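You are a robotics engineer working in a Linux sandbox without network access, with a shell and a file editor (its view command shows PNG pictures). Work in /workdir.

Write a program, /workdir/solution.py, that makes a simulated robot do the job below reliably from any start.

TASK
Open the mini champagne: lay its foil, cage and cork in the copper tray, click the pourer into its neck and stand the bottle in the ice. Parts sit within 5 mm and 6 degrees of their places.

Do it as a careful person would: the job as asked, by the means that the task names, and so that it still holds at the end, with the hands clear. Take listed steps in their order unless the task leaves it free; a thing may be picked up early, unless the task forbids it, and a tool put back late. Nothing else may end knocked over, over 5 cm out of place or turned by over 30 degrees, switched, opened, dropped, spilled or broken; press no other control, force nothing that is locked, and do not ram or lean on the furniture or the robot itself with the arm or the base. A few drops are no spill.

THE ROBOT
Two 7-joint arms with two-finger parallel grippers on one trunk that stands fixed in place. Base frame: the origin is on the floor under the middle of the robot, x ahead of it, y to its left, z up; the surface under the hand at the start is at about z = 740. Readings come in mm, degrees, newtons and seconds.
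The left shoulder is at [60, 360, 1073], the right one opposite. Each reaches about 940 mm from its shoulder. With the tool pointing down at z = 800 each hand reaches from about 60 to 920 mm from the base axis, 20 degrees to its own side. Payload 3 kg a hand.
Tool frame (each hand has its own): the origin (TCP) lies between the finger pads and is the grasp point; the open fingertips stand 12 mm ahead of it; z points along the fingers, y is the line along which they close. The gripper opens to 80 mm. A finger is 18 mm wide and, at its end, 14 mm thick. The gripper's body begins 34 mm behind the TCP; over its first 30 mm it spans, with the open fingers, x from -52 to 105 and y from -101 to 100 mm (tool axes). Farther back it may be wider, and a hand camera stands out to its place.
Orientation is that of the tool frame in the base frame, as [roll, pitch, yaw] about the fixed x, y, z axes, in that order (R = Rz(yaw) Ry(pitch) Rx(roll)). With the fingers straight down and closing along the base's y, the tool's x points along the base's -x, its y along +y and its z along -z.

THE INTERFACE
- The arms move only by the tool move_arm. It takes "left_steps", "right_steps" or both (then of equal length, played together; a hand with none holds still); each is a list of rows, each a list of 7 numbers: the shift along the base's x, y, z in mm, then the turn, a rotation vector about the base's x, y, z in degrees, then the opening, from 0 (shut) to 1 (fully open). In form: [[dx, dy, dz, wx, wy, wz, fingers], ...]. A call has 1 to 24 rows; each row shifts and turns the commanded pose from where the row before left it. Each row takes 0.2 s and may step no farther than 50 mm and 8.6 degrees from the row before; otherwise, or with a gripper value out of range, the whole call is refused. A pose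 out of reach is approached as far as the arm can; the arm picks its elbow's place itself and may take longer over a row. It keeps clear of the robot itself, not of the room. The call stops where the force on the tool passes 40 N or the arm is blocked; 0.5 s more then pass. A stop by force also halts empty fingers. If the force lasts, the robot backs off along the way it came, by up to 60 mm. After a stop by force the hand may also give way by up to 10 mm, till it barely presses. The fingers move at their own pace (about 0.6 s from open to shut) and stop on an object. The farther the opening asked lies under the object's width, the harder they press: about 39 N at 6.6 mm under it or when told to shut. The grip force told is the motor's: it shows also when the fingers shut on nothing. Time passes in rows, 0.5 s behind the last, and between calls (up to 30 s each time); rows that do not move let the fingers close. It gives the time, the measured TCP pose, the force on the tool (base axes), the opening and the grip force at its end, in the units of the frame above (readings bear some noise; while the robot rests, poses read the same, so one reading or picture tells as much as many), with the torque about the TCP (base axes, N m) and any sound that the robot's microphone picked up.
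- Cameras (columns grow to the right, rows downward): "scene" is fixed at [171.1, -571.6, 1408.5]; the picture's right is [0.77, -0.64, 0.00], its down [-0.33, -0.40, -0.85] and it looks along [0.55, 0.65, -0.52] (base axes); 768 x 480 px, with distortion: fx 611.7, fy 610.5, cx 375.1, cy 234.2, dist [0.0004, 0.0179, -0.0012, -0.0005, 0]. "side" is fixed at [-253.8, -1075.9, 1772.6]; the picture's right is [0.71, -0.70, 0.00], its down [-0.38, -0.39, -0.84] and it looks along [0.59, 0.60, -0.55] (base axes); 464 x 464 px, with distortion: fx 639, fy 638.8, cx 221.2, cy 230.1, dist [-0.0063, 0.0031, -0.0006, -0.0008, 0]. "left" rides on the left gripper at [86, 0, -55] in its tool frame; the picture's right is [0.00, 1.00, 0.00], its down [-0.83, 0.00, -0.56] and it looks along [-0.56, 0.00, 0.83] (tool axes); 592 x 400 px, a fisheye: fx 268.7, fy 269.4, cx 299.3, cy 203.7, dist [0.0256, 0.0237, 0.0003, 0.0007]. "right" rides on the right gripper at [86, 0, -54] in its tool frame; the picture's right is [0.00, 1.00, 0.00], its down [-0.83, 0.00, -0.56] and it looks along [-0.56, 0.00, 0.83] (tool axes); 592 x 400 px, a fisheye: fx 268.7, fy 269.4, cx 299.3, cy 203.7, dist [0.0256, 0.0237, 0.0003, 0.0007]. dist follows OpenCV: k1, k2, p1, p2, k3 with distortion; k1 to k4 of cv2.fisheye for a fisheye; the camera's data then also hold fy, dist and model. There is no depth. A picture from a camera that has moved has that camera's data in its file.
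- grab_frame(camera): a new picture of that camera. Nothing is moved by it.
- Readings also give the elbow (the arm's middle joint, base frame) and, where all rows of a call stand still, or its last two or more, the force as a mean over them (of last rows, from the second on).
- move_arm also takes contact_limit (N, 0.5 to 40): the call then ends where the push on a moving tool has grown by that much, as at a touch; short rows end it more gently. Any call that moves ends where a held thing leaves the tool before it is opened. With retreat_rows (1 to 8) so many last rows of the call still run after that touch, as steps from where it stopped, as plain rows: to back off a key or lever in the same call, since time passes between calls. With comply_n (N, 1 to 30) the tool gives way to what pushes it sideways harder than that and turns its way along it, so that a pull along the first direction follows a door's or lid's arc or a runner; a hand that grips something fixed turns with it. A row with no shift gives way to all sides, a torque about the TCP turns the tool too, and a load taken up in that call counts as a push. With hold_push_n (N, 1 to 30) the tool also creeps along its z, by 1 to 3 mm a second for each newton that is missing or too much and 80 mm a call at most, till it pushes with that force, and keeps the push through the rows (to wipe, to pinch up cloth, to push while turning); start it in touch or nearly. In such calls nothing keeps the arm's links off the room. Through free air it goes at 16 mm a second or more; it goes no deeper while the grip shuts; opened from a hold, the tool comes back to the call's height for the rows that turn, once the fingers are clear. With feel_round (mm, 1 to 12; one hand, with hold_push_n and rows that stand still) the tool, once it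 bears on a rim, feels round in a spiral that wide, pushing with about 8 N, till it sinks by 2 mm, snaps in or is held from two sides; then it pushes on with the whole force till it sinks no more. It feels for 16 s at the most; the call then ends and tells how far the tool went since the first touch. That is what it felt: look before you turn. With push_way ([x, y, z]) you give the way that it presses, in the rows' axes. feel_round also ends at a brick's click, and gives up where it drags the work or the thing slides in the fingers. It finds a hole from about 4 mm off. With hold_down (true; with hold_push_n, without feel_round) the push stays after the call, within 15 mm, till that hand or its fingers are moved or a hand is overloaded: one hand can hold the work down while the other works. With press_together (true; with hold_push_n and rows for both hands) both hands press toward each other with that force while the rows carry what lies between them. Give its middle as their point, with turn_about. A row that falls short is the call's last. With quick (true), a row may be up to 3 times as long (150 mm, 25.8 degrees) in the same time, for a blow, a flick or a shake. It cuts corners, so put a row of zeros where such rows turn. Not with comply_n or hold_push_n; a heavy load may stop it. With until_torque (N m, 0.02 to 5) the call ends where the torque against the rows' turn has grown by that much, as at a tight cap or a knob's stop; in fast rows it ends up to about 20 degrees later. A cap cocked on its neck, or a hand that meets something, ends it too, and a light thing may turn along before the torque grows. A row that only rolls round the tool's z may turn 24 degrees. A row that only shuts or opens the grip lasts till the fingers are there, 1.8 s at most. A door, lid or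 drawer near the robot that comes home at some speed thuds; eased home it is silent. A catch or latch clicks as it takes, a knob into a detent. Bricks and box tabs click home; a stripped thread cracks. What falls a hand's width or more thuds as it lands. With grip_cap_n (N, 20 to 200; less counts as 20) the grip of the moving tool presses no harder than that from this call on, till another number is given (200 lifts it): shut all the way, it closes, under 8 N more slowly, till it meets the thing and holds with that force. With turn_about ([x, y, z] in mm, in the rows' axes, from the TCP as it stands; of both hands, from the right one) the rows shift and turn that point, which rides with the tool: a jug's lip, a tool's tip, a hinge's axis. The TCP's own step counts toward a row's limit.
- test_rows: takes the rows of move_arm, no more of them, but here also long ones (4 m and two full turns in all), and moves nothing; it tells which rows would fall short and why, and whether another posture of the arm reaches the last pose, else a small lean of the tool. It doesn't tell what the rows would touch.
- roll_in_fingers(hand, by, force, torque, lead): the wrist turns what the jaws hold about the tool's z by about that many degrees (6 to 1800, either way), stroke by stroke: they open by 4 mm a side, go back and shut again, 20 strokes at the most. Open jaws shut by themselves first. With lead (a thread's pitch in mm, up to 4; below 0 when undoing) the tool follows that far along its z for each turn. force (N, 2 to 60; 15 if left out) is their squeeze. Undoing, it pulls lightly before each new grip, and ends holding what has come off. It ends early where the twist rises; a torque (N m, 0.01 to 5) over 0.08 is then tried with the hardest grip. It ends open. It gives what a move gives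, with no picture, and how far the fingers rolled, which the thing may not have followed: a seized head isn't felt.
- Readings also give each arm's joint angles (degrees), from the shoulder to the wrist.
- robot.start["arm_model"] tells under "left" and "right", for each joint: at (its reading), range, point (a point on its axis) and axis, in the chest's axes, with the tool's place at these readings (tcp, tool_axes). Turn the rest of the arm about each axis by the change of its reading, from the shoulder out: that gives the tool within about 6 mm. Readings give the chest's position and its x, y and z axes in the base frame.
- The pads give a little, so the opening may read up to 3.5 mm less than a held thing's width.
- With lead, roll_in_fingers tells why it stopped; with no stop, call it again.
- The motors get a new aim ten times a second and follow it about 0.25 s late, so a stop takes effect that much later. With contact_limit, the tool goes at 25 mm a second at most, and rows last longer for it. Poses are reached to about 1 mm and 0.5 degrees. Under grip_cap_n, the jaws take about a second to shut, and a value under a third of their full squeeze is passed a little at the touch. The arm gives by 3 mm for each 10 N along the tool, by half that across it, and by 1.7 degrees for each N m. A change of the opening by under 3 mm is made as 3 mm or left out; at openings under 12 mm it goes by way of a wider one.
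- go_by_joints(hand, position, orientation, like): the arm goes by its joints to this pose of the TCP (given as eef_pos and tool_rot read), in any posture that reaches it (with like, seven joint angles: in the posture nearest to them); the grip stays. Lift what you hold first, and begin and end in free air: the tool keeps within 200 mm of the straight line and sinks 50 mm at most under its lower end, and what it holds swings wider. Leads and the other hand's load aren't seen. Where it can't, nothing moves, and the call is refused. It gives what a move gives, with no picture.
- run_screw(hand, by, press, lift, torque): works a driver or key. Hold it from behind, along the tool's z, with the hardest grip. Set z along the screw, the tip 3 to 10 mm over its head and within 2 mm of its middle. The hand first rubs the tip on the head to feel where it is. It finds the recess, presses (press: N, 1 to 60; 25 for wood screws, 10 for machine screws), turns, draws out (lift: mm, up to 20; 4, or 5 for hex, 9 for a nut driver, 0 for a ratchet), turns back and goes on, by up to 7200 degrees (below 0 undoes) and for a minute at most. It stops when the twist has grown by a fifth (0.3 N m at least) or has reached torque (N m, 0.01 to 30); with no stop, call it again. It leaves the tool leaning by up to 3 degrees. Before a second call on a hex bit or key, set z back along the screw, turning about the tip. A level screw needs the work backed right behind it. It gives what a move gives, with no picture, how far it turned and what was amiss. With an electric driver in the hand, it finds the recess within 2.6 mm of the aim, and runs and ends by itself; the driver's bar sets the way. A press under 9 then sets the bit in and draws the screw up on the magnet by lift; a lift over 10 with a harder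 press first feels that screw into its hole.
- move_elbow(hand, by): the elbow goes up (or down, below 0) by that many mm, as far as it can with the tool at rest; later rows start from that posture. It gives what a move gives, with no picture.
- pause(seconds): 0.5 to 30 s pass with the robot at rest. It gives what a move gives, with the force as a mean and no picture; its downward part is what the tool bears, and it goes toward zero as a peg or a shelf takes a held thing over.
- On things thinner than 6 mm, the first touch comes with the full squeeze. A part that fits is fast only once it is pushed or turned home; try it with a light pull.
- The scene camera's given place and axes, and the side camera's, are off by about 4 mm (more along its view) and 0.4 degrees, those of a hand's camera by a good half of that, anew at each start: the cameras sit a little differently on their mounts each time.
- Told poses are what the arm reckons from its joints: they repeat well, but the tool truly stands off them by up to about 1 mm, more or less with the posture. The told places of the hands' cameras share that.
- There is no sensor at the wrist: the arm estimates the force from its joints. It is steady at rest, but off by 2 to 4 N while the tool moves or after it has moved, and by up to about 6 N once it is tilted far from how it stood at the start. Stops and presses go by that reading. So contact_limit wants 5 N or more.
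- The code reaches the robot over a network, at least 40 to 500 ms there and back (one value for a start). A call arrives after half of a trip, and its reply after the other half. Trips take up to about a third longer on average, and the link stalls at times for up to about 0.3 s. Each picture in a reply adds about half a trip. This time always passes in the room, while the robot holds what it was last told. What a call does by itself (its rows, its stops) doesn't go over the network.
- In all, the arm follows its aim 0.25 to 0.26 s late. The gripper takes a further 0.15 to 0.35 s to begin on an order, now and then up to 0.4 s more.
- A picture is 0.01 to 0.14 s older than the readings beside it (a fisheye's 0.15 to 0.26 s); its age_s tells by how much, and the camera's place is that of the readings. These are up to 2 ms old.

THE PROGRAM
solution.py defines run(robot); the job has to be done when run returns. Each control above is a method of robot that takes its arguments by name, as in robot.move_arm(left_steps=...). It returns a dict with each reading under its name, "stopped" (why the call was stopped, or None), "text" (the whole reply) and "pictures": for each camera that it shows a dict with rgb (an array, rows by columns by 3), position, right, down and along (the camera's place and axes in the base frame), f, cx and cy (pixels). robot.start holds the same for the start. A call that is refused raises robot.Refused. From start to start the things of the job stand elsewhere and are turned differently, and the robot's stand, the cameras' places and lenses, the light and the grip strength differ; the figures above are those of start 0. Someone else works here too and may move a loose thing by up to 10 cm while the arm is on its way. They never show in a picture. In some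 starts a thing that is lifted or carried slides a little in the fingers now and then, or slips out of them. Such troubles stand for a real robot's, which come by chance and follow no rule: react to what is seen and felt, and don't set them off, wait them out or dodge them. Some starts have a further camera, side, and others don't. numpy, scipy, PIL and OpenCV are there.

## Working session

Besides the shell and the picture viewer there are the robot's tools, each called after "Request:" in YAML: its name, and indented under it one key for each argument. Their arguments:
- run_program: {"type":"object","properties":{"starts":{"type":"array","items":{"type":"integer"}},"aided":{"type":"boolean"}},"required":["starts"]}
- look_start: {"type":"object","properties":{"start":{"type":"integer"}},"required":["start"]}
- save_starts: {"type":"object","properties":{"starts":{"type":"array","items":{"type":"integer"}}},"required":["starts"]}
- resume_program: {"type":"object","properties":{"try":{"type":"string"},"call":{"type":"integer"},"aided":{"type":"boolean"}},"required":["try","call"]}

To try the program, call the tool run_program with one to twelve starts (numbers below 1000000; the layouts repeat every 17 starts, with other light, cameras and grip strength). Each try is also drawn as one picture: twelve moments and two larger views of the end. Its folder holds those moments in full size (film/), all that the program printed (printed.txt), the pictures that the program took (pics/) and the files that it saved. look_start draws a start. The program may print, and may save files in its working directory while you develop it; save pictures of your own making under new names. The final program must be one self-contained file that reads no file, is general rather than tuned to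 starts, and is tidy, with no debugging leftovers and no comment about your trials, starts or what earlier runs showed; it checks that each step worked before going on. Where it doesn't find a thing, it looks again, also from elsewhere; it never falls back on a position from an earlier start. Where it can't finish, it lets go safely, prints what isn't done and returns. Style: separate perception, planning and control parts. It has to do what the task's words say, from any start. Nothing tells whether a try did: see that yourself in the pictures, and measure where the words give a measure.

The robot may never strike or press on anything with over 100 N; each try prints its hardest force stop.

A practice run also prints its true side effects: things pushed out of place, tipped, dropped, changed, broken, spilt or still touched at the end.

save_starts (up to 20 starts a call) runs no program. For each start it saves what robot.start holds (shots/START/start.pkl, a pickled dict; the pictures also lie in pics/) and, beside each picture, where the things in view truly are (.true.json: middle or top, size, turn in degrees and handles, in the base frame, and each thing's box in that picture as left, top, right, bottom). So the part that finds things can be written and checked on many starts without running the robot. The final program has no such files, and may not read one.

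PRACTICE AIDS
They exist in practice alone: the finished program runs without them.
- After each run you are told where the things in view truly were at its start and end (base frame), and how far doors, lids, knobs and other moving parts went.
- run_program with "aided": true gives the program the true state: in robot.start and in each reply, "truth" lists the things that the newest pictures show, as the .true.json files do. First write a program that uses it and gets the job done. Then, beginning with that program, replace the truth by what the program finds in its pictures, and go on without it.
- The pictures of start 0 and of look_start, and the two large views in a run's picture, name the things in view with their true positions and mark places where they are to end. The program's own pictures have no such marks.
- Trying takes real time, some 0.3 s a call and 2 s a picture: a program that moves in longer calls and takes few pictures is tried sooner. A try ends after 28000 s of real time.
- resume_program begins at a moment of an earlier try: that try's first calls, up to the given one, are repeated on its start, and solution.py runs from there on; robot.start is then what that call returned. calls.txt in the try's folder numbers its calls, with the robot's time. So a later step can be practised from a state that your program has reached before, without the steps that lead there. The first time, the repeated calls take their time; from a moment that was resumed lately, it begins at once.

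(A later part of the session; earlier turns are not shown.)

View /workdir/view/a.png

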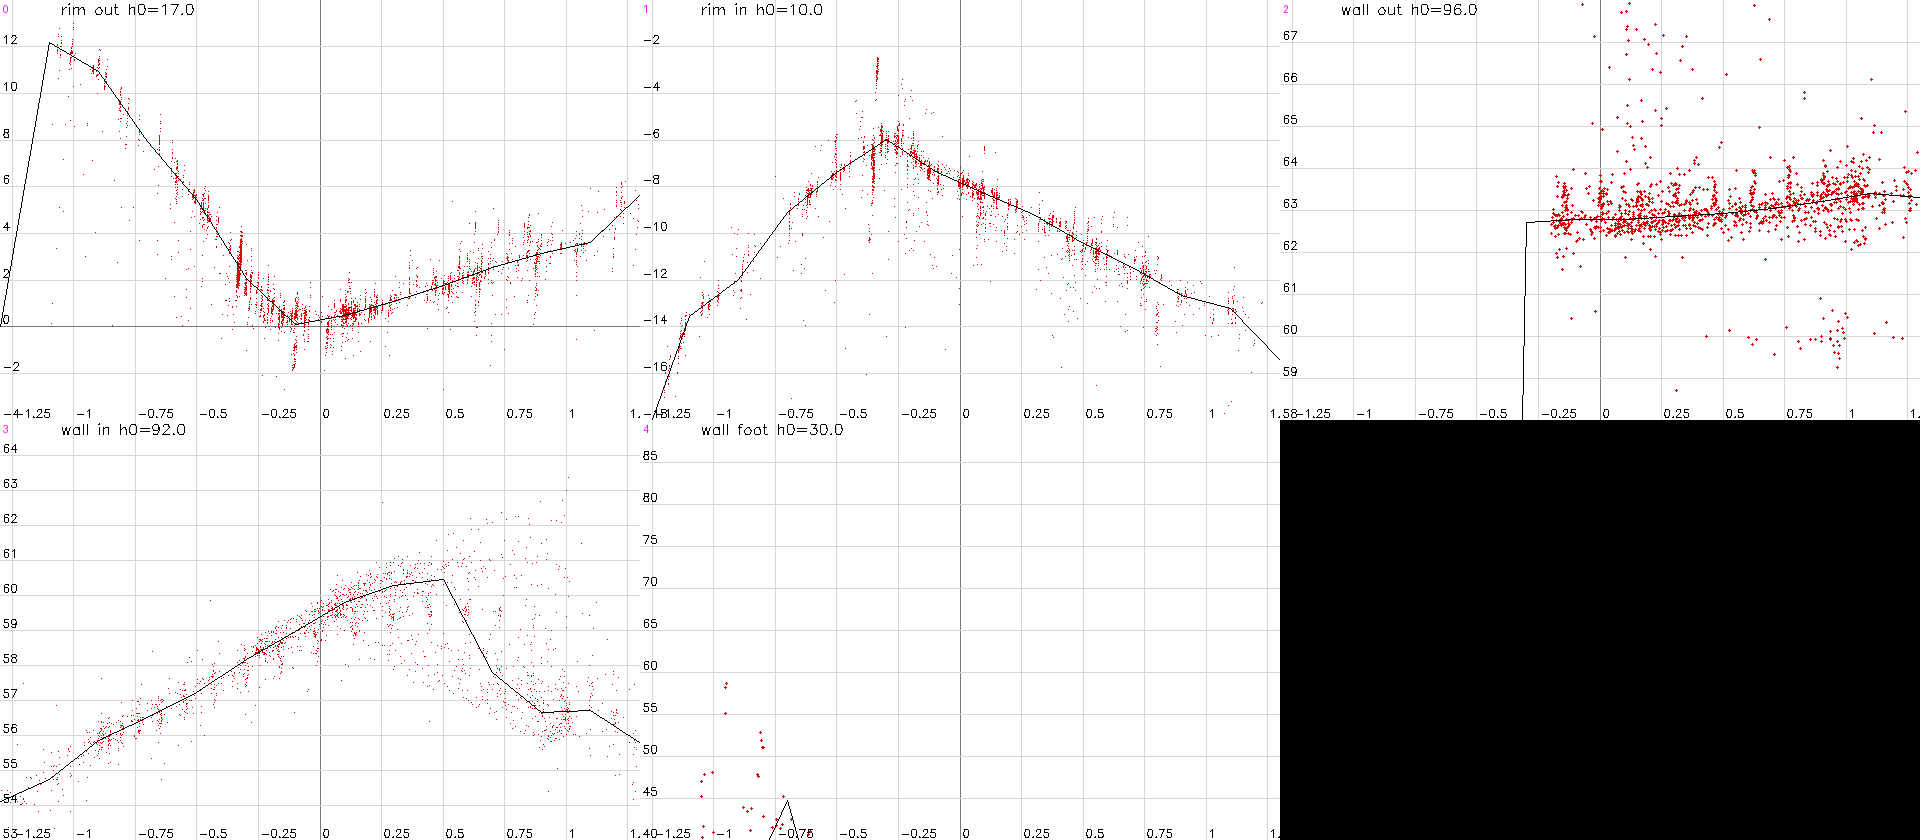

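```bash
cd /workdir; ls; wc -l src/*; cat build.sh; cat src/a_base.py; cat src/b_kit.py
```

```text
build.sh
dev
lg.sh
mont.py
pics
runs
shots
solution.py
src
start0
tools_list.py
view
  125 src/a_base.py
  181 src/b_kit.py
  575 src/c_see.py
  621 src/d_plan.py
  166 src/e_control.py
  292 src/f_job.py
 1960 total
#!/bin/bash
# build.sh [dev]: concatenates src/*.py (and the dev tail) into solution.py
cd /workdir; cat src/*.py > solution.py; [ "$1" = dev ] && cat dev/tail.py >> solution.py; [ -n "$2" ] && cat "$2" >> solution.py
python -c "import ast;ast.parse(open('solution.py').read())" && wc -l solution.py
"""Opens a mini champagne: foil, cage and cork go to their places in the tray, the pourer is
clicked into the neck, and the bottle is stood in the ice.

Lengths are in mm, angles in degrees, forces in newtons; places are in the robot's base frame.
"""
from collections import Counter
from copy import copy
from dataclasses import dataclass, replace
from functools import cache
from itertools import islice, product

import cv2
import numpy as np
from scipy.ndimage import binary_closing, distance_transform_edt, gaussian_filter1d
from scipy.spatial.transform import Rotation

# ======================================================================================
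# Geometry
# ======================================================================================

EX, EY, UP = np.eye(3)


def unit(v):
    return v / np.maximum(np.linalg.norm(v, axis=-1, keepdims=True), 1e-9)


def wrap(angle):
    return (angle + 180) % 360 - 180


def turn(vector):
    """Rotation matrices of rotation vectors."""
    vector = np.asarray(vector, float)
    flat = Rotation.from_rotvec(vector.reshape(-1, 3), degrees=True).as_matrix()
    return flat.reshape(vector.shape + (3,))


def turn_of(matrix):
    """Rotation vectors of rotation matrices."""
    return Rotation.from_matrix(matrix.reshape(-1, 3, 3)).as_rotvec(degrees=True).reshape(matrix.shape[:-1])


def about(axis, angle):
    return turn(np.multiply.outer(angle, axis))


def bearing(v):
    return np.degrees(np.arctan2(v[..., 1], v[..., 0]))


def towards(angle):
    return about(UP, angle)[..., 0]


def angle_between(a, b):
    return np.degrees(np.arccos(np.clip(np.sum(a * b, -1), -1, 1)))


def level_distance(a, b):
    return np.linalg.norm((np.asarray(a) - b)[..., :2], axis=-1)


def lattice(*axes):
    """All combinations of the values given for each axis, one to a row."""
    return np.stack(np.meshgrid(*axes, indexing='ij'), -1).reshape(-1, len(axes)).astype(float)


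class Pose:
    """A place with axes (the columns of `axes`), or a stack of them."""

    def __init__(self, at=(0, 0, 0), axes=np.eye(3)):
        at, axes = np.asarray(at, float), np.asarray(axes, float)
        stack = np.broadcast_shapes(at.shape[:-1], axes.shape[:-2])
        self.at = np.broadcast_to(at, stack + (3,))
        self.axes = np.broadcast_to(axes, stack + (3, 3))

    def __getitem__(self, index):
        return Pose(self.at[index], self.axes[index])

    def __len__(self):
        return len(self.at)

    def __matmul__(self, other):
        return Pose(self.at + (self.axes @ other.at[..., None])[..., 0], self.axes @ other.axes)

    def inverse(self):
        back = np.swapaxes(self.axes, -1, -2)
        return Pose(-(back @ self.at[..., None])[..., 0], back)

    def shifted(self, by):
        return Pose(self.at + by, self.axes)

    def place(self, points):
        """Rows of local points in the outer frame."""
        return points @ np.swapaxes(self.axes, -1, -2) + self.at[..., None, :]

    def local(self, points):
        """Outer points in this (single) pose's frame."""
        return (points - self.at) @ self.axes

    def step_to(self, goal):
        """The shift and the rotation vector that lead to `goal`."""
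        return goal.at - self.at, turn_of(goal.axes @ np.swapaxes(self.axes, -1, -2))

    def near(self, other, shift, angle):
        return all(np.linalg.norm(step) < limit for step, limit in zip(self.step_to(other), (shift, angle)))

    def flat(self):
        return Pose(self.at.reshape(-1, 3), self.axes.reshape(-1, 3, 3))

    @property
    def z(self):
        return self.axes[..., 2]

    @property
    def yaw(self):
        return bearing(self.axes[..., 0])


def join(poses):
    """One stack of all these poses and stacks."""
    stacks = [pose.flat() for pose in poses]
    return Pose(np.concatenate([s.at for s in stacks]), np.concatenate([s.axes for s in stacks]))

# ======================================================================================
# Shapes of the kit and of the hand
# ======================================================================================

TABLE = 740.0


class Solid:
    """A slab with rounded corners: a box, cylinder, ring or ball, as its measures say."""

    def __init__(self, pose, half, corner=0.0, wall=0.0, pad=0.0):
        self.pose, self.half, self.corner, self.wall, self.pad = pose, np.asarray(half, float), corner, wall, pad

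    def moved(self, pose):
        return Solid(pose @ self.pose, self.half, self.corner, self.wall, self.pad)

    def bounds(self):
        extent = np.abs(self.pose.axes) @ self.half + self.pad
        return self.pose.at - extent, self.pose.at + extent

    def distance(self, points):
        out = np.abs(self.pose.local(points)) - self.half
        x, y, z = out[..., 0] + self.corner, out[..., 1] + self.corner, out[..., 2]
        side = np.hypot(np.maximum(x, 0), np.maximum(y, 0)) + np.minimum(np.maximum(x, y), 0) - self.corner
        if self.wall:
            side = np.maximum(side, -side - self.wall)
        return np.hypot(np.maximum(side, 0), np.maximum(z, 0)) + np.minimum(np.maximum(side, z), 0) - self.pad

    def entry(self, eye, rays):
        """How far each ray from `eye` goes before it meets the solid's outer surface."""
        eye, rays, half = self.pose.local(eye), rays @ self.pose.axes + 1e-9, self.half + self.pad
        ends = np.stack([(-half - eye) / rays, (half - eye) / rays])
        near, far = ends.min(0).max(-1), ends.max(0).min(-1)
        if self.corner + self.pad == half[0]:
            curved = np.array([1, 1, self.pad > 0])
            a, b = (rays * rays) @ curved, (rays * eye) @ curved
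            root = np.sqrt(np.maximum(b * b - a * ((eye * eye) @ curved - half[0] ** 2), 0))
            near, far = np.maximum(near, (-b - root) / a), np.minimum(far, (-b + root) / a)
        return np.where((near < far) & (near > 0), near, np.inf)

    def skin(self, spacing):
        """Points on the surface of a box or cylinder."""
        points = lattice(*[np.linspace(-h, h, int(np.ceil(2 * h / spacing)) + 1) for h in self.half])
        points = points[np.any(np.abs(points) > self.half - 1e-6, axis=1)]
        if self.corner:
            points[:, :2] *= (self.corner / np.maximum(level_distance(points, 0), self.corner))[:, None]
        return self.pose.place(points)


def box(low, high):
    low, high = np.array(low, float), np.array(high, float)
    return Solid(Pose((low + high) / 2), (high - low) / 2)


def drum(radius, low, high, wall=0.0, x=0.0):
    return Solid(Pose((x, 0, (low + high) / 2)), (radius, radius, (high - low) / 2), radius, wall)


def ball(centre, radius):
    return Solid(Pose(centre), (0, 0, 0), pad=radius)


class Round:
    """A turned shape. Its profile runs from the foot up: (height, radius, paint from there on).

    `tilts` are the angles of its axis off the vertical at which it can lie on its side.
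    """

    def __init__(self, name, profile, tilts=(90,)):
        self.name, self.tilts = name, tilts
        self.heights, self.radii = np.array([row[:2] for row in profile], float).T
        self.paints = [row[2] for row in profile]
        self.length, self.radius = self.heights[-1], self.radii.max()
        bands = zip(self.heights, self.heights[1:], self.radii, self.radii[1:])
        self.solids = [drum(max(r0, r1), h0, h1) for h0, h1, r0, r1 in bands if h1 > h0]

    def radius_at(self, height):
        return np.interp(height, self.heights, self.radii)

    def middle(self, pose):
        return pose.at + pose.z * self.length / 2

    def rise(self, axis):
        """How high the foot's centre is when the shape rests with its axis along `axis`."""
        up = np.asarray(axis)[..., 2:]
        return np.max(self.radii * np.sqrt(np.maximum(1 - up * up, 0)) - self.heights * up, axis=-1)

    def resting(self, middle, axes, ground):
        """The pose with these axes and its middle over `middle` that rests on the ground."""
        at = middle - axes[..., 2] * self.length / 2
        return Pose(at * (1, 1, 0) + np.multiply.outer(ground + self.rise(axes[..., 2]), UP), axes)


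BOTTLE = Round('bottle', [(0, 28, 'glass'), (95, 28, 'glass'), (105, 26.5, 'glass'), (122, 21.5, 'dark'),
                          (132, 18.5, 'gold'), (150, 15, 'gold'), (173, 13, 'glass'), (181, 13.5, 'glass'),
                          (186, 13.5, 'glass'), (190, 12.5, 'glass')])
FOIL = Round('foil', [(0, 17.7, 'red'), (3, 17.7, 'foil'), (40, 17.7, 'foil'), (42.5, 15.5, 'foil')])
CAGE = Round('cage', [(0, 15.5, None), (26, 14.8, 'gold'), (31.5, 14.8, 'gold'), (35, 11.8, 'gold')])
CORK = Round('cork', [(0, 8.7, 'cork'), (16, 8.7, 'cork'), (16, 11, 'cork'), (18, 12.4, 'cork'), (25, 13, 'cork'),
                      (31.5, 12.4, 'cork'), (34, 10.4, 'cork')], tilts=(76, 90))
POURER = Round('pourer', [(0, 8.2, 'dark'), (18, 8.2, 'dark'), (18, 13.5, 'copper'), (35, 13.5, 'copper'),
                          (40, 7.5, 'copper'), (57, 6.5, 'copper'), (68, 8, 'copper')])
STAND = Round('stand', [(0, 22, 'cork'), (21, 22, 'cork')])


class Tray:
    """The tray with its ice bucket; x runs from the bucket to the flat part."""
    name = 'tray'
    half, corner, rim, floor = np.array([130.0, 75.0]), 20.0, 18.0, 4.0
    bucket_x, bucket_radius, bucket_top = -55.0, 62.0, 96.0
    ice, well_radius, well_floor = 88.0, 30.0, 16.0
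    solids = [Solid(Pose((0, 0, rim / 2)), (*half, rim / 2), corner, wall=8),
              Solid(Pose((0, 0, 0)), (*half, floor / 2), corner),
              drum(bucket_radius, 0, bucket_top, wall=bucket_radius - well_radius, x=bucket_x)]


class Leaflet:
    """The board with the instructions; it leans back, towards its +y, from its lower edge."""
    name = 'leaflet'
    half_width, slope = 210.0, about(EX, -30) @ UP
    solids = [Solid(Pose(153 * slope + 6 * EY, about(EX, -30)), (half_width, 8, 153)), box((-half_width, 0, 0), (half_width, 193, 12))]


TRAY, LEAFLET = Tray(), Leaflet()
HEAD_DOWN = about(EX, 180)

# How high each part sits on its base, and where the leaflet puts each thing in the tray.
SEATS = {(FOIL, BOTTLE): 170, (CAGE, BOTTLE): 175, (CORK, BOTTLE): 174, (POURER, BOTTLE): 172, (POURER, STAND): 3}
IN_TRAY = {FOIL: Pose((40, 35, TRAY.floor)), CAGE: Pose((95, 25, TRAY.floor)),
           CORK: Pose((65, -35, TRAY.floor + CORK.length), HEAD_DOWN),
           BOTTLE: Pose((TRAY.bucket_x, 0, TRAY.well_floor))}

LABEL_BEARING, LABEL_SPAN, LABEL_HEIGHTS = -90.0, 150.0, (32, 44, 56, 68)


@cache
def dressed(base, parts):
    """The outer shape of a thing with these parts on it."""
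    if not parts:
        return base
    layers = [(base, 0)] + [(part, SEATS[part, base]) for part in parts]
    bands = [(h0 + seat, h1 + seat, r0, r1, paint) for shape, seat in layers
             for h0, h1, r0, r1, paint in zip(shape.heights, shape.heights[1:], shape.radii, shape.radii[1:], shape.paints)
             if h1 > h0 and paint]
    levels, profile = np.unique([band[:2] for band in bands]), []
    for span in zip(levels, levels[1:]):
        radii, paint = max(((np.interp(span, band[:2], band[2:4]), band[4]) for band in bands if band[0] < np.mean(span) < band[1]),
                           key=lambda layer: layer[0].sum())
        if profile and abs(profile[-1][1] - radii[0]) < 0.01:
            profile.pop()
        elif profile and profile[-1][1] < radii[0]:
            profile[-1] = (*profile[-1][:2], paint)
        profile += [(span[0], radii[0], paint), (span[1], radii[1], paint)]
    return Round(base.name, profile)


FULL_OPENING = 80.0
CAMERA = Pose((86, 0, -55), about(EY, -34))
HAND_BODY = [box((-17, -101, -52), (17, 101, -34)), box((-25, -101, -72), (25, 101, -52)),
             box((-32, -101, -110), (32, 101, -72)), box((-28, -95, -150), (28, 95, -110)),
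             box((-52, -16, -81), (-25, 16, -45)), drum(44, -207, -108),
             Solid(Pose((91, 0, -67), CAMERA.axes), (14, 13, 14)),
             Solid(Pose((55, 0, -85), about(EY, -24)), (28, 5, 5))]


def fingers(width):
    return [box(*np.sort([(-9, side * (width / 2 + gap), z0), (9, side * (width / 2 + thick), z1)], axis=0))
            for side in (1, -1) for gap, thick, z0, z1 in ((0, 15, -12, 12), (6, 26, -34, -12))]


def hand_solids(tool, width):
    return [solid.moved(tool) for solid in HAND_BODY + fingers(width)]


def hand_frame(heading, tilt):
    """Tool axes that point down, tilted about the closing line towards `heading`.

    The camera is on the side away from `heading`: underneath for a positive tilt.
    """
    return about(UP, heading) @ about(EY, -np.asarray(tilt, float)) @ np.diag([-1.0, 1.0, -1.0])
```

```bash
cd /workdir; sed -n 1,420p src/c_see.py
```

```text
# ======================================================================================
# Perception
# ======================================================================================

PAINTS = ('copper', 'cork', 'gold', 'foil', 'red', 'ice', 'glass', 'dark', 'light', 'busy', 'label')
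LENS_FIELD = 60.0       # half the angle of the lens's picture circle
RING = towards(np.arange(0.0, 360.0, 7.5))
HEADINGS = np.arange(0.0, 360.0, 10.0)
CELL = 10.0
AREA_X, AREA_Y = np.arange(150, 1100, CELL), np.arange(-700, 550, CELL)
AREA = lattice(AREA_X, AREA_Y, [TABLE])      # the part of the table's plane that the arms could reach


def ramp(value, zero, one):
    return np.clip((value - zero) / (one - zero), 0, 1)


def blurred(image, sigma):
    return cv2.GaussianBlur(image, (0, 0), sigma)


def sort_colours(image):
    """How well each pixel of a white-balanced picture matches each paint."""
    hue, saturation, value = cv2.split(cv2.cvtColor(blurred(image, 0.7), cv2.COLOR_RGB2HSV))

    def tint(middle, width, least):
        return ramp(np.abs(wrap(hue - middle)), 1.25 * width, 0.75 * width) * ramp(saturation, 0.6 * least, 1.2 * least)

    level = np.log(value + 0.02)
    dark = ramp(level, np.log(0.45), np.log(0.17))
    busy = ramp(blurred(np.abs(level - blurred(level, 2)), 4), 0.012, 0.035)
    label = tint(38, 16, 0.12) * ramp(saturation, 0.45, 0.35) * (1 - dark)
    cork = tint(28, 7, 0.32)
    gold = np.maximum(tint(44, 9, 0.3), 0.5 * cork)     # where gold mirrors copper it looks like cork
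    foil = np.maximum(gold, tint(31, 11, 0.36))
    glass = np.maximum(tint(120, 45, 0.09), 0.7 * dark)
    return np.dstack([tint(11, 10, 0.24), cork, gold, foil, tint(356, 10, 0.45), tint(208, 18, 0.1) * (1 - dark), glass, dark,
                      ramp(level, np.log(0.35), np.log(0.9)), busy, label])


class View:
    """A picture from a hand's fisheye camera. `blockers` are the solids that may hide things in it."""

    def __init__(self, picture, mount_error=Pose(), blockers=()):
        axes = np.array([picture[key] for key in ('right', 'down', 'along')], float).T
        self.pose = Pose(picture['position'], Rotation.from_matrix(axes).as_matrix()) @ mount_error
        self.eye = self.pose.at
        self.focal = np.array([picture['f'], picture['fy']])
        self.centre = np.array([picture['cx'], picture['cy']])
        self.angles = np.linspace(0, np.pi, 1000)
        self.spans = self.angles * np.polyval([*picture['dist'][3::-1], 1], np.minimum(self.angles, 1.3) ** 2)
        image = np.asarray(picture['rgb'], np.float32) / 255
        self.size = np.array(image.shape[1::-1])
        middling = image[::4, ::4][np.abs(image[::4, ::4].mean(-1) - 0.55) < 0.33]
        self.image = image / np.median(middling / middling.mean(-1, keepdims=True), axis=0)
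        self.paints = sort_colours(self.image)
        # One ray for each block of 4 x 4 pixels, and how far the camera sees along it.
        blocks = (np.dstack(np.meshgrid(*[np.arange(1.5, n + 1, 4) for n in self.size], indexing='ij')) - self.centre) / self.focal
        angle = np.interp(np.linalg.norm(blocks, axis=-1, keepdims=True), self.spans, self.angles)
        self.rays = np.dstack([unit(blocks) * np.sin(angle), np.cos(angle)]) @ self.pose.axes.T
        self.sight = np.where(np.degrees(angle[..., 0]) < LENS_FIELD, np.inf, 0)
        self.sight = self.behind(blockers).sight

    def behind(self, solids, blank=False):
        """This view with more solids in the way; with `blank`, their pixels show nothing at any distance."""
        view = copy(self)
        view.sight = self.sight.copy()
        for solid in solids:
            way, size = solid.pose.at - self.eye, np.linalg.norm(solid.half) + solid.pad
            aimed = (self.rays @ way > np.sqrt(max(way @ way - size * size, 0))) | (way @ way < size * size)
            entry = solid.entry(self.eye, self.rays[aimed])
            view.sight[aimed] = np.minimum(view.sight[aimed], np.where(blank & np.isfinite(entry), 0, entry))
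        return view

    def project(self, points):
        local = self.pose.local(points)
        off = np.hypot(local[..., 0], local[..., 1]) + 1e-9
        span = np.interp(np.arctan2(off, local[..., 2]), self.angles, self.spans)
        return local[..., :2] * (span / off)[..., None] * self.focal + self.centre

    def index(self, pixels):
        return np.moveaxis(np.clip(np.rint(pixels), 0, self.size - 1).astype(int), -1, 0)

    def shows(self, points, pixels):
        u, v = self.index(pixels)
        inside = (np.minimum(u, v) > 2) & (u < self.size[0] - 3) & (v < self.size[1] - 3)
        return inside & (np.linalg.norm(points - self.eye, axis=-1) < self.sight[u // 4, v // 4])

    def paint(self, pixels, paints):
        u, v = self.index(pixels)
        return self.paints[v, u, paints]

    def read(self, points, paints):
        """The match with the paints at these points (zero if hidden), and which points are in sight."""
        pixels = self.project(points)
        shown = self.shows(points, pixels)
        return self.paint(pixels, paints) * shown, shown

    def colours(self, pixels):
        return cv2.remap(self.image, pixels.astype(np.float32), None, cv2.INTER_LINEAR, borderMode=cv2.BORDER_REPLICATE)


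class Appearance:
    """What a thing looks like.

    `probes` gives points that should show their paint (marked 1) and points that should not (0);
    `outline` gives points on its edges, with the edge's direction, the outward direction and the paint.
    """

    def match(self, poses, views):
        """From 0 to 1: how well the views show the thing at each of these poses."""
        sums = np.zeros((2, len(poses), 2))
        for view in views:
            points, paints, wanted = self.probes(poses, view.eye)
            sums += np.array(view.read(points, paints)) @ np.stack([wanted / wanted.sum(), (1 - wanted) / (1 - wanted).sum()], 1)
        inside, outside = (sums[0] / np.maximum(sums[1], (0.5, 0.2))).T
        return inside - outside

    def share_shown(self, pose, view):
        points, paints, wanted = self.probes(pose[None], view.eye)
        return view.read(points, paints)[1][0, wanted > 0].mean()

    def search(self, poses, views, step, swing=0.0):
        """The best matching pose near any of the given ones, and its match."""
        poses = poses[np.argsort(-self.match(poses, views))[:12]]
        moves = lattice((0, -1, 1), (0, -1, 1), (0, -1, 1) if swing else (0,))
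        for scale in (0.6, 0.4, 0.25, 0.15):
            pivots = poses.place(self.pivot[None])
            near = Pose(pivots + moves * (step, step, 0) * scale, about(UP, moves[:, 2] * swing * scale))
            near = near @ poses[:, None].shifted(-pivots)
            values = self.match(near.flat(), views).reshape(len(poses), -1)
            poses = near[np.arange(len(poses)), values.argmax(1)]
        return poses[values.max(1).argmax()], values.max()

    def fit(self, pose, views, spread, frame=np.eye(3), blurs=(5, 2.5, 1.2, 0.8)):
        """The pose whose outline lies on the edges in the views, and the share of it that found an edge.

        `spread` tells how far the pose may be off, in shifts along and turns about the axes of `frame`.
        """
        pivot = pose.place(self.pivot[None])[0]
        stiffness, change = np.asarray(spread, float) ** -2, np.zeros(6)

        def posed(by):
            return Pose(pivot + by[..., :3] @ frame.T, turn(by[..., 3:] @ frame.T)) @ pose.shifted(-pivot)

        for blur in blurs:
            offsets = np.arange(-3 * blur - 4, 3 * blur + 4.1, 0.5)
            variants = posed(change + np.vstack([np.zeros(6), 0.1 * np.eye(6)]))
            slopes, strength = map(np.concatenate, zip(*[self.edges(variants, view, offsets, blur) for view in views]))
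            step = np.zeros(6)
            for _ in range(12):
                weights = strength * np.exp(-0.5 * ((offsets - (slopes @ step)[:, None]) / blur) ** 2)
                mass = weights.sum(1)
                trust, aim = mass / (mass + 0.6), weights @ offsets / (mass + 1e-9)
                pull = slopes.T * trust / (blur * blur * max(len(mass) / 60, 1))
                step = np.linalg.solve(pull @ slopes + np.diag(stiffness), pull @ aim - stiffness * change)
            change += step
        return posed(change), np.sum(mass > 0.3) / max(len(mass), 20)

    def edges(self, variants, view, offsets, blur):
        """For each outline point: how the variants move it, and the edge strength across it."""
        points, along, outward, paints = self.outline(variants[0], view.eye)
        places = variants[0].place(points)
        pixels = view.project(places)
        shown = view.shows(places, pixels)
        if not shown.any():
            return np.zeros((0, 6)), np.zeros((0, len(offsets)))
        points, along, outward, paints, pixels = (a[shown] for a in (points, along, outward, paints, pixels))
        ahead, aside = (view.project(variants[0].place(points + 0.2 * way)) - pixels for way in (along, outward))
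        across = unit(ahead)[:, ::-1] * (1, -1)
        across *= np.sign(np.sum(across * aside, 1, keepdims=True))
        slopes = np.sum((view.project(variants[1:].place(points)) - pixels) * across, -1).T / 0.1
        profile = pixels[:, None] + offsets[:, None] * across[:, None]
        contrast = np.linalg.norm(gaussian_filter1d(view.colours(profile), max(1.4, blur / 1.5), axis=1, order=1), axis=2)
        inner, outer = (view.paint(profile + side * across[:, None], paints[:, None]) for side in (-2.2, 2.2))
        strength = contrast * ramp(inner - outer, 0.05, 0.45)
        return slopes, (strength / (strength.max(1, keepdims=True) + 0.005)) ** 2


def spread_over(weights, count):
    """Flat indices of so many cells of a grid, spread over it as the weights say."""
    rows = np.cumsum(weights.sum(1) + 1e-9)
    rows = np.searchsorted(rows / rows[-1], (np.arange(count) + 0.5) / count)
    columns = np.cumsum(weights[rows] + 1e-9, axis=1)
    shares = (np.arange(1, count + 1) * 0.618) % 1
    return rows * weights.shape[1] + np.argmax(columns > shares[:, None] * columns[:, -1:], axis=1)


class RoundAppearance(Appearance):
    """A turned shape, of which only the part above the height `above` counts."""
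    INSIDE, OUTSIDE = 48, 30

    def __init__(self, shape, above=0.0):
        self.shape, self.above = shape, above
        self.pivot = UP * (above + shape.length) / 2
        self.paints = np.array([PAINTS.index(paint) if paint else -1 for paint in shape.paints])

    def paint_at(self, heights):
        return self.paints[np.searchsorted(self.shape.heights, heights) - 1]

    def solid_at(self, points, margin=0.0):
        radii = np.interp(points[..., 2], self.shape.heights, self.shape.radii, 0, 0)
        return (self.paint_at(points[..., 2]) >= 0) & (level_distance(points, 0) < radii - margin)

    @cache
    def marks_from(self, slant, distance):
        """Points on the shape and just beside it, with their paints, as seen from this far off its axis."""
        cell, reach = max(1.0, self.shape.length / 80), self.shape.length / 2 + self.shape.radius
        grid = [np.arange(-half, half, cell) for half in (1.2 * reach, 1.5 * self.shape.radius + 6, reach)]
        points = lattice(*grid).reshape(*map(len, grid), 3)[:, :, ::-1]
        points[..., :2] *= 1 - points[..., 2:] / distance
        points = points @ about(EY, slant).T + self.pivot
        solid = self.solid_at(points)
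        covered = solid.any(-1)
        beyond, nearest = distance_transform_edt(~covered, return_indices=True)
        depth = solid.argmax(-1)[tuple(nearest)]
        marks = np.take_along_axis(points, depth[..., None, None], 2)[:, :, 0]
        heights = marks[tuple(nearest)][..., 2]
        paints = self.paint_at(heights)
        # Shiny surfaces, and glass most of all, show their own colour only where they face the camera.
        facing = 1 / np.hypot(1, np.hypot(*np.gradient(blurred(depth.astype(float), 1))))
        telling = facing * np.where(np.isin(paints, [PAINTS.index('glass'), PAINTS.index('dark')]), 0.4, 1)
        zones = ((telling * (distance_transform_edt(covered) * cell > 2.5), self.INSIDE),
                 (np.abs(beyond * cell - 4.5) < cell, self.OUTSIDE))
        chosen = np.concatenate([spread_over(weights * (heights > self.above), count) for weights, count in zones])
        return marks.reshape(-1, 3)[chosen], paints.ravel()[chosen]

    def probes(self, poses, eye):
        sight = eye - poses.place(self.pivot[None])[:, 0]
        side = unit(np.cross(poses.z, sight))
        facing = Pose(poses.at, np.stack([np.cross(side, poses.z), side, poses.z], -1))
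        slants = 10 * np.rint(angle_between(poses.z, unit(sight)) / 10)
        lengths = np.clip(np.rint(2 * np.linalg.norm(sight, axis=1) / self.shape.length) / 2, 1, 3)
        kinds, kind = np.unique(np.stack([slants, lengths * self.shape.length], 1), axis=0, return_inverse=True)
        marks, paints = map(np.array, zip(*[self.marks_from(*each) for each in kinds]))
        return facing.place(marks[kind]), paints[kind], np.repeat([1.0, 0.0], (self.INSIDE, self.OUTSIDE))

    def outline(self, pose, eye):
        eye, shape = pose.local(eye), self.shape
        heights = np.concatenate([[0], shape.heights, [shape.length]])
        radii = np.concatenate([[0], shape.radii, [0]])
        paints = np.concatenate([self.paints[:1], self.paints[:-1], self.paints[-2:-1]])
        out, up = unit(np.stack([np.diff(heights), -np.diff(radii)], 1)).T
        limit = (out * radii[:-1] + up * (heights[:-1] - eye[2]))
        facing = np.outer(out, RING @ eye) > limit[:, None]
        edges = []
        for i in np.flatnonzero(paints >= 0):
            ends = [(radii[j], heights[j]) for j in (i, i + 1)]
            slant = np.subtract(*ends[::-1])
            if abs(limit[i]) < out[i] * np.hypot(*eye[:2]):
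                spread = np.degrees(np.arccos(limit[i] / (out[i] * np.hypot(*eye[:2]))))
                count = int(np.linalg.norm(slant) // 2) + 1
                for way in towards(bearing(eye) + np.array([-spread, spread])):
                    for radius, height in ends[0] + np.outer((np.arange(count) + 0.5) / count, slant):
                        edges.append((way * radius + UP * height, unit(way * slant[0] + UP * slant[1]), way * out[i] + UP * up[i], paints[i]))
            for (radius, height), other, sign in zip(ends, (i - 1, i + 1), (-1, 1)):
                if radius:
                    away = unit(sign * slant)
                    for way in RING[facing[i] & (~facing[other] | (paints[other] != paints[i]))][::2 if radius < 16 else 1]:
                        edges.append((way * radius + UP * height, np.cross(UP, way), way * away[0] + UP * away[1], paints[i]))
        points, along, outward, paints = map(np.array, zip(*edges))
        sights = points + unit(eye - points) * np.linspace(2, 1.2 * shape.length, 40)[:, None, None]
        keep = ~self.solid_at(sights, 0.3).any(0) & (points[:, 2] >= self.above)
        return points[keep], along[keep], outward[keep], paints[keep]


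def edge(start, end, outward, paint, spacing):
    """Rows of point, direction, outward direction and paint along a straight edge."""
    start, end = np.array(start, float), np.array(end, float)
    count = max(int(np.linalg.norm(end - start) / spacing), 1)
    return [(start + (end - start) * (i + 0.5) / count, unit(end - start), np.array(outward, float), PAINTS.index(paint))
            for i in range(count)]


class EdgedAppearance(Appearance):
    """A thing whose edges are the same from wherever it is seen."""

    def __init__(self, edges, pivot, margin, extra=()):
        self.edges_, self.pivot = tuple(map(np.array, zip(*edges))), np.array(pivot, float)
        self.marks = [(point + side * margin * outward, paint, side < 0)
                      for point, _, outward, paint in edges[::3] for side in (-1, 1)] + list(extra)

    def probes(self, poses, eye):
        points, paints, wanted = map(np.array, zip(*self.marks))
        return poses.place(points), paints, 1.0 * wanted

    def outline(self, pose, eye):
        return self.edges_


def pad_appearance(mount):
    """The dark pads of the fully open fingers, in the tool's frame."""
    edges = []
    for side in (1, -1):
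        for start, end, outward in (((8.8, 42, 9.9), (8.8, 48.6, 9.9), UP), ((8.8, 49.6, 8.9), (8.8, 49.6, -3.6), EY),
                                    ((6.8, 48.6, -5.2), (-7.8, 48.6, -5.2), EY), ((-8.8, 47.6, -5.2), (-8.8, 41.5, -5.2), -UP)):
            edges += edge(*np.array([start, end, outward]) * (1, side, 1), 'dark', 0.8)
    return EdgedAppearance(edges, mount, 1.0)


def calibrate_camera(picture, tool):
    """How a hand's camera sits off its told place, from where it sees the hand's own pads."""
    view = View(picture)
    pads = pad_appearance(tool.local(view.eye))
    guesses = tool @ Pose(lattice(*[np.arange(-8.0, 8.1)] * 3))
    seen, _ = pads.fit(guesses[pads.match(guesses, [view]).argmax()], [view], (3, 3, 3, 0.2, 0.2, 0.2), tool.axes, (2, 1.2, 0.8))
    return view.pose.inverse() @ tool @ seen.inverse() @ view.pose


class TrayAppearance(Appearance):
    """The tray's rim and the bucket's wall: two sections (outward, up), each swept round a track."""
    pivot = np.array([TRAY.bucket_x, 0, 0])
    rim = [(-1.0, 0.3), (0, 2), (0, 16.5), (-1, 18)], [(-2.5, 18), (-3.5, 16.5), (-6.5, 4)]
    wall = [(52, 4), (62, 94), (61.5, 96)], [(59.5, 96), (57.5, 88)]

    def __init__(self):
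        corners = np.repeat(np.array([(1, 1), (-1, 1), (-1, -1), (1, -1)]) * (TRAY.half - TRAY.corner), 4, axis=0)
        angles = (np.arange(4)[:, None] * 90 + np.arange(0, 91, 30)).ravel()
        track = [(*corner, 0, angle) for corner, angle in zip(corners, angles)]
        for a, b, angle in zip(corners[3::4], np.roll(corners, -4, 0)[::4], angles[3::4]):
            track += [(*point, 0, angle) for point in np.linspace(a, b, int(np.linalg.norm(b - a) / 7))[1:-1]]
        self.normals = towards(np.array(track)[:, 3])
        self.track = np.array(track)[:, :3] + TRAY.corner * self.normals
        marks = {('ice', 1): self.pivot + 46 * RING[::4] + 88 * UP, ('ice', 0): self.pivot + 74 * RING[::6] + 96 * UP,
                 ('dark', 1): lattice((30, 70, 110), (-52, 0, 52), (TRAY.floor,)),
                 ('copper', 1): (self.track - 2 * self.normals + 12 * UP)[::4],
                 ('dark', 0): (self.track + 20 * self.normals)[1::8], ('copper', 0): (self.track + 12 * self.normals + 9 * UP)[::8]}
        self.marks = [(point, PAINTS.index(paint), wanted) for (paint, wanted), points in marks.items() for point in points]

    probes = EdgedAppearance.probes

    def outline(self, pose, eye):
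        eye, edges = pose.local(eye), []
        for track, normals, sections in ((self.track, self.normals, self.rim), (self.pivot, RING, self.wall)):
            for section, sign in zip(map(np.array, sections), (1, -1)):
                points = track + section[:, :1, None] * normals + section[:, 1:, None] * UP
                lean = np.arctan2(np.sum((points - eye) * normals, -1), eye[2] - points[..., 2])
                points = points[np.argmax(sign * lean, 0), np.arange(len(normals))]
                seen = drum(59 if track is self.track else 50, 0, 96, x=TRAY.bucket_x).entry(eye, unit(points - eye))
                keep = (seen > np.linalg.norm(points - eye, axis=1)) | (points[:, 2] > 80)
                edges.append((points[keep], np.cross(UP, normals)[keep], sign * normals[keep], np.zeros(keep.sum(), int)))
        return tuple(map(np.concatenate, zip(*edges)))

    def guesses(self, views):
        ice = sum(view.read(AREA[:, None] + 46 * RING[::4] + 88 * UP, PAINTS.index('ice'))[0].sum(1) for view in views)
        return (Pose(AREA[np.argsort(-ice)[:30], None], about(UP, HEADINGS)) @ Pose(-self.pivot)).flat()


def leaflet_appearance():
    """The leaflet's light, printed face against the table; the origin is under its lower edge."""
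    half, slope = LEAFLET.half_width, LEAFLET.slope
    edges = edge((-half, 0, 3), (half, 0, 3), -slope, 'light', 7)
    for side in (-half, half):
        edges += edge((side, 0, 3), side * EX + 3 * UP + 150 * slope, np.sign(side) * EX, 'light', 7)
    face = [(x * EX + up * slope, PAINTS.index('busy'), 1) for x, up in lattice(np.linspace(-170, 170, 6), (50, 130, 210))]
    return EdgedAppearance(edges, (0, 0, 0), 11, face)


@cache
def appearance_of(shape, above=0.0):
    return TrayAppearance() if shape is TRAY else leaflet_appearance() if shape is LEAFLET else RoundAppearance(shape, above)


def plain_surface(view, seeds):
    """For each point of AREA: 1 if the view shows the plain surface that the seeds lie on, -1 if not, 0 if hidden."""
    level = np.log(blurred(view.image, 1.2) + 0.02)
    plain = (np.hypot(*np.gradient(level.mean(2))) < 0.02) & (np.ptp(level, axis=2) < 0.16)
    _, patches = cv2.connectedComponents(cv2.erode(plain.astype(np.uint8), np.ones((3, 3))), connectivity=4)
    points = np.vstack([seeds, AREA])
    pixels = view.project(points)
    shown, (u, v) = view.shows(points, pixels), view.index(pixels)
    patch, level = patches[v, u] * shown, level[v, u].mean(-1)
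    sown = np.flatnonzero(patch[:len(seeds)])
    if len(sown) < 8:
        return np.zeros(len(AREA))
    unusual = np.abs(level - np.median(level[sown]))
    same = np.isin(patch, patch[sown][unusual[sown] < 0.15]) & (unusual < 0.45)
    return np.where(same, 1, -1 * shown)[len(seeds):]


def label_evidence(pose, view):
    """For each degree round the bottle: above zero where the view shows the label, below where it shows glass."""
    normals = towards(np.arange(360.0))
    points = pose.place((BOTTLE.radius * normals[:, None] + np.outer(LABEL_HEIGHTS, UP)).reshape(-1, 3))
    label, shown = (a.reshape(360, -1) for a in view.read(points, PAINTS.index('label')))
    eye = pose.local(view.eye)
    face_on = ramp(normals @ unit(eye * (1, 1, 0)) - BOTTLE.radius / np.hypot(*eye[:2]), 0.25, 0.7)
    return face_on * np.sum(2 * label - shown, 1) * np.hypot(*eye[:2]) / np.linalg.norm(eye) ** 2


def resting_poses(shape, middles, ground):
    """The ways in which a loose part may rest with its middle over these points: a stack for each way."""
    lying = about(UP, HEADINGS[::2]) @ about(EY, 90)
    return [shape.resting(middles[:, None], axes, ground[:, None]).flat() for axes in (np.eye(3)[None], HEAD_DOWN[None], lying)]


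class Scene:
    """What is known of the things and of the table."""
    FOUND = 0.45    # the least match at which a thing counts as seen

    def __init__(self):
        self.poses = {}     # of the things that stand by themselves
        self.bases = {FOIL: BOTTLE, CAGE: BOTTLE, CORK: BOTTLE, POURER: STAND}
        self.sightings = {}
        self.label = np.zeros(360)
        self.bare = np.zeros(len(AREA))

    def whole(self, thing):
        return self.bases.get(thing, thing)

    def pose(self, thing):
        base = self.whole(thing)
        return self.poses[base] @ Pose(UP * SEATS.get((thing, base), 0))

    def shape(self, thing):
        return dressed(thing, tuple(part for part, base in self.bases.items() if base is thing))

    def solids(self, *without):
        things = [t for t in (*self.poses, *self.bases) if self.whole(t) in self.poses and not {t, self.whole(t)} & {*without}]
        return [solid.moved(self.pose(thing)) for thing in things for solid in thing.solids]
```

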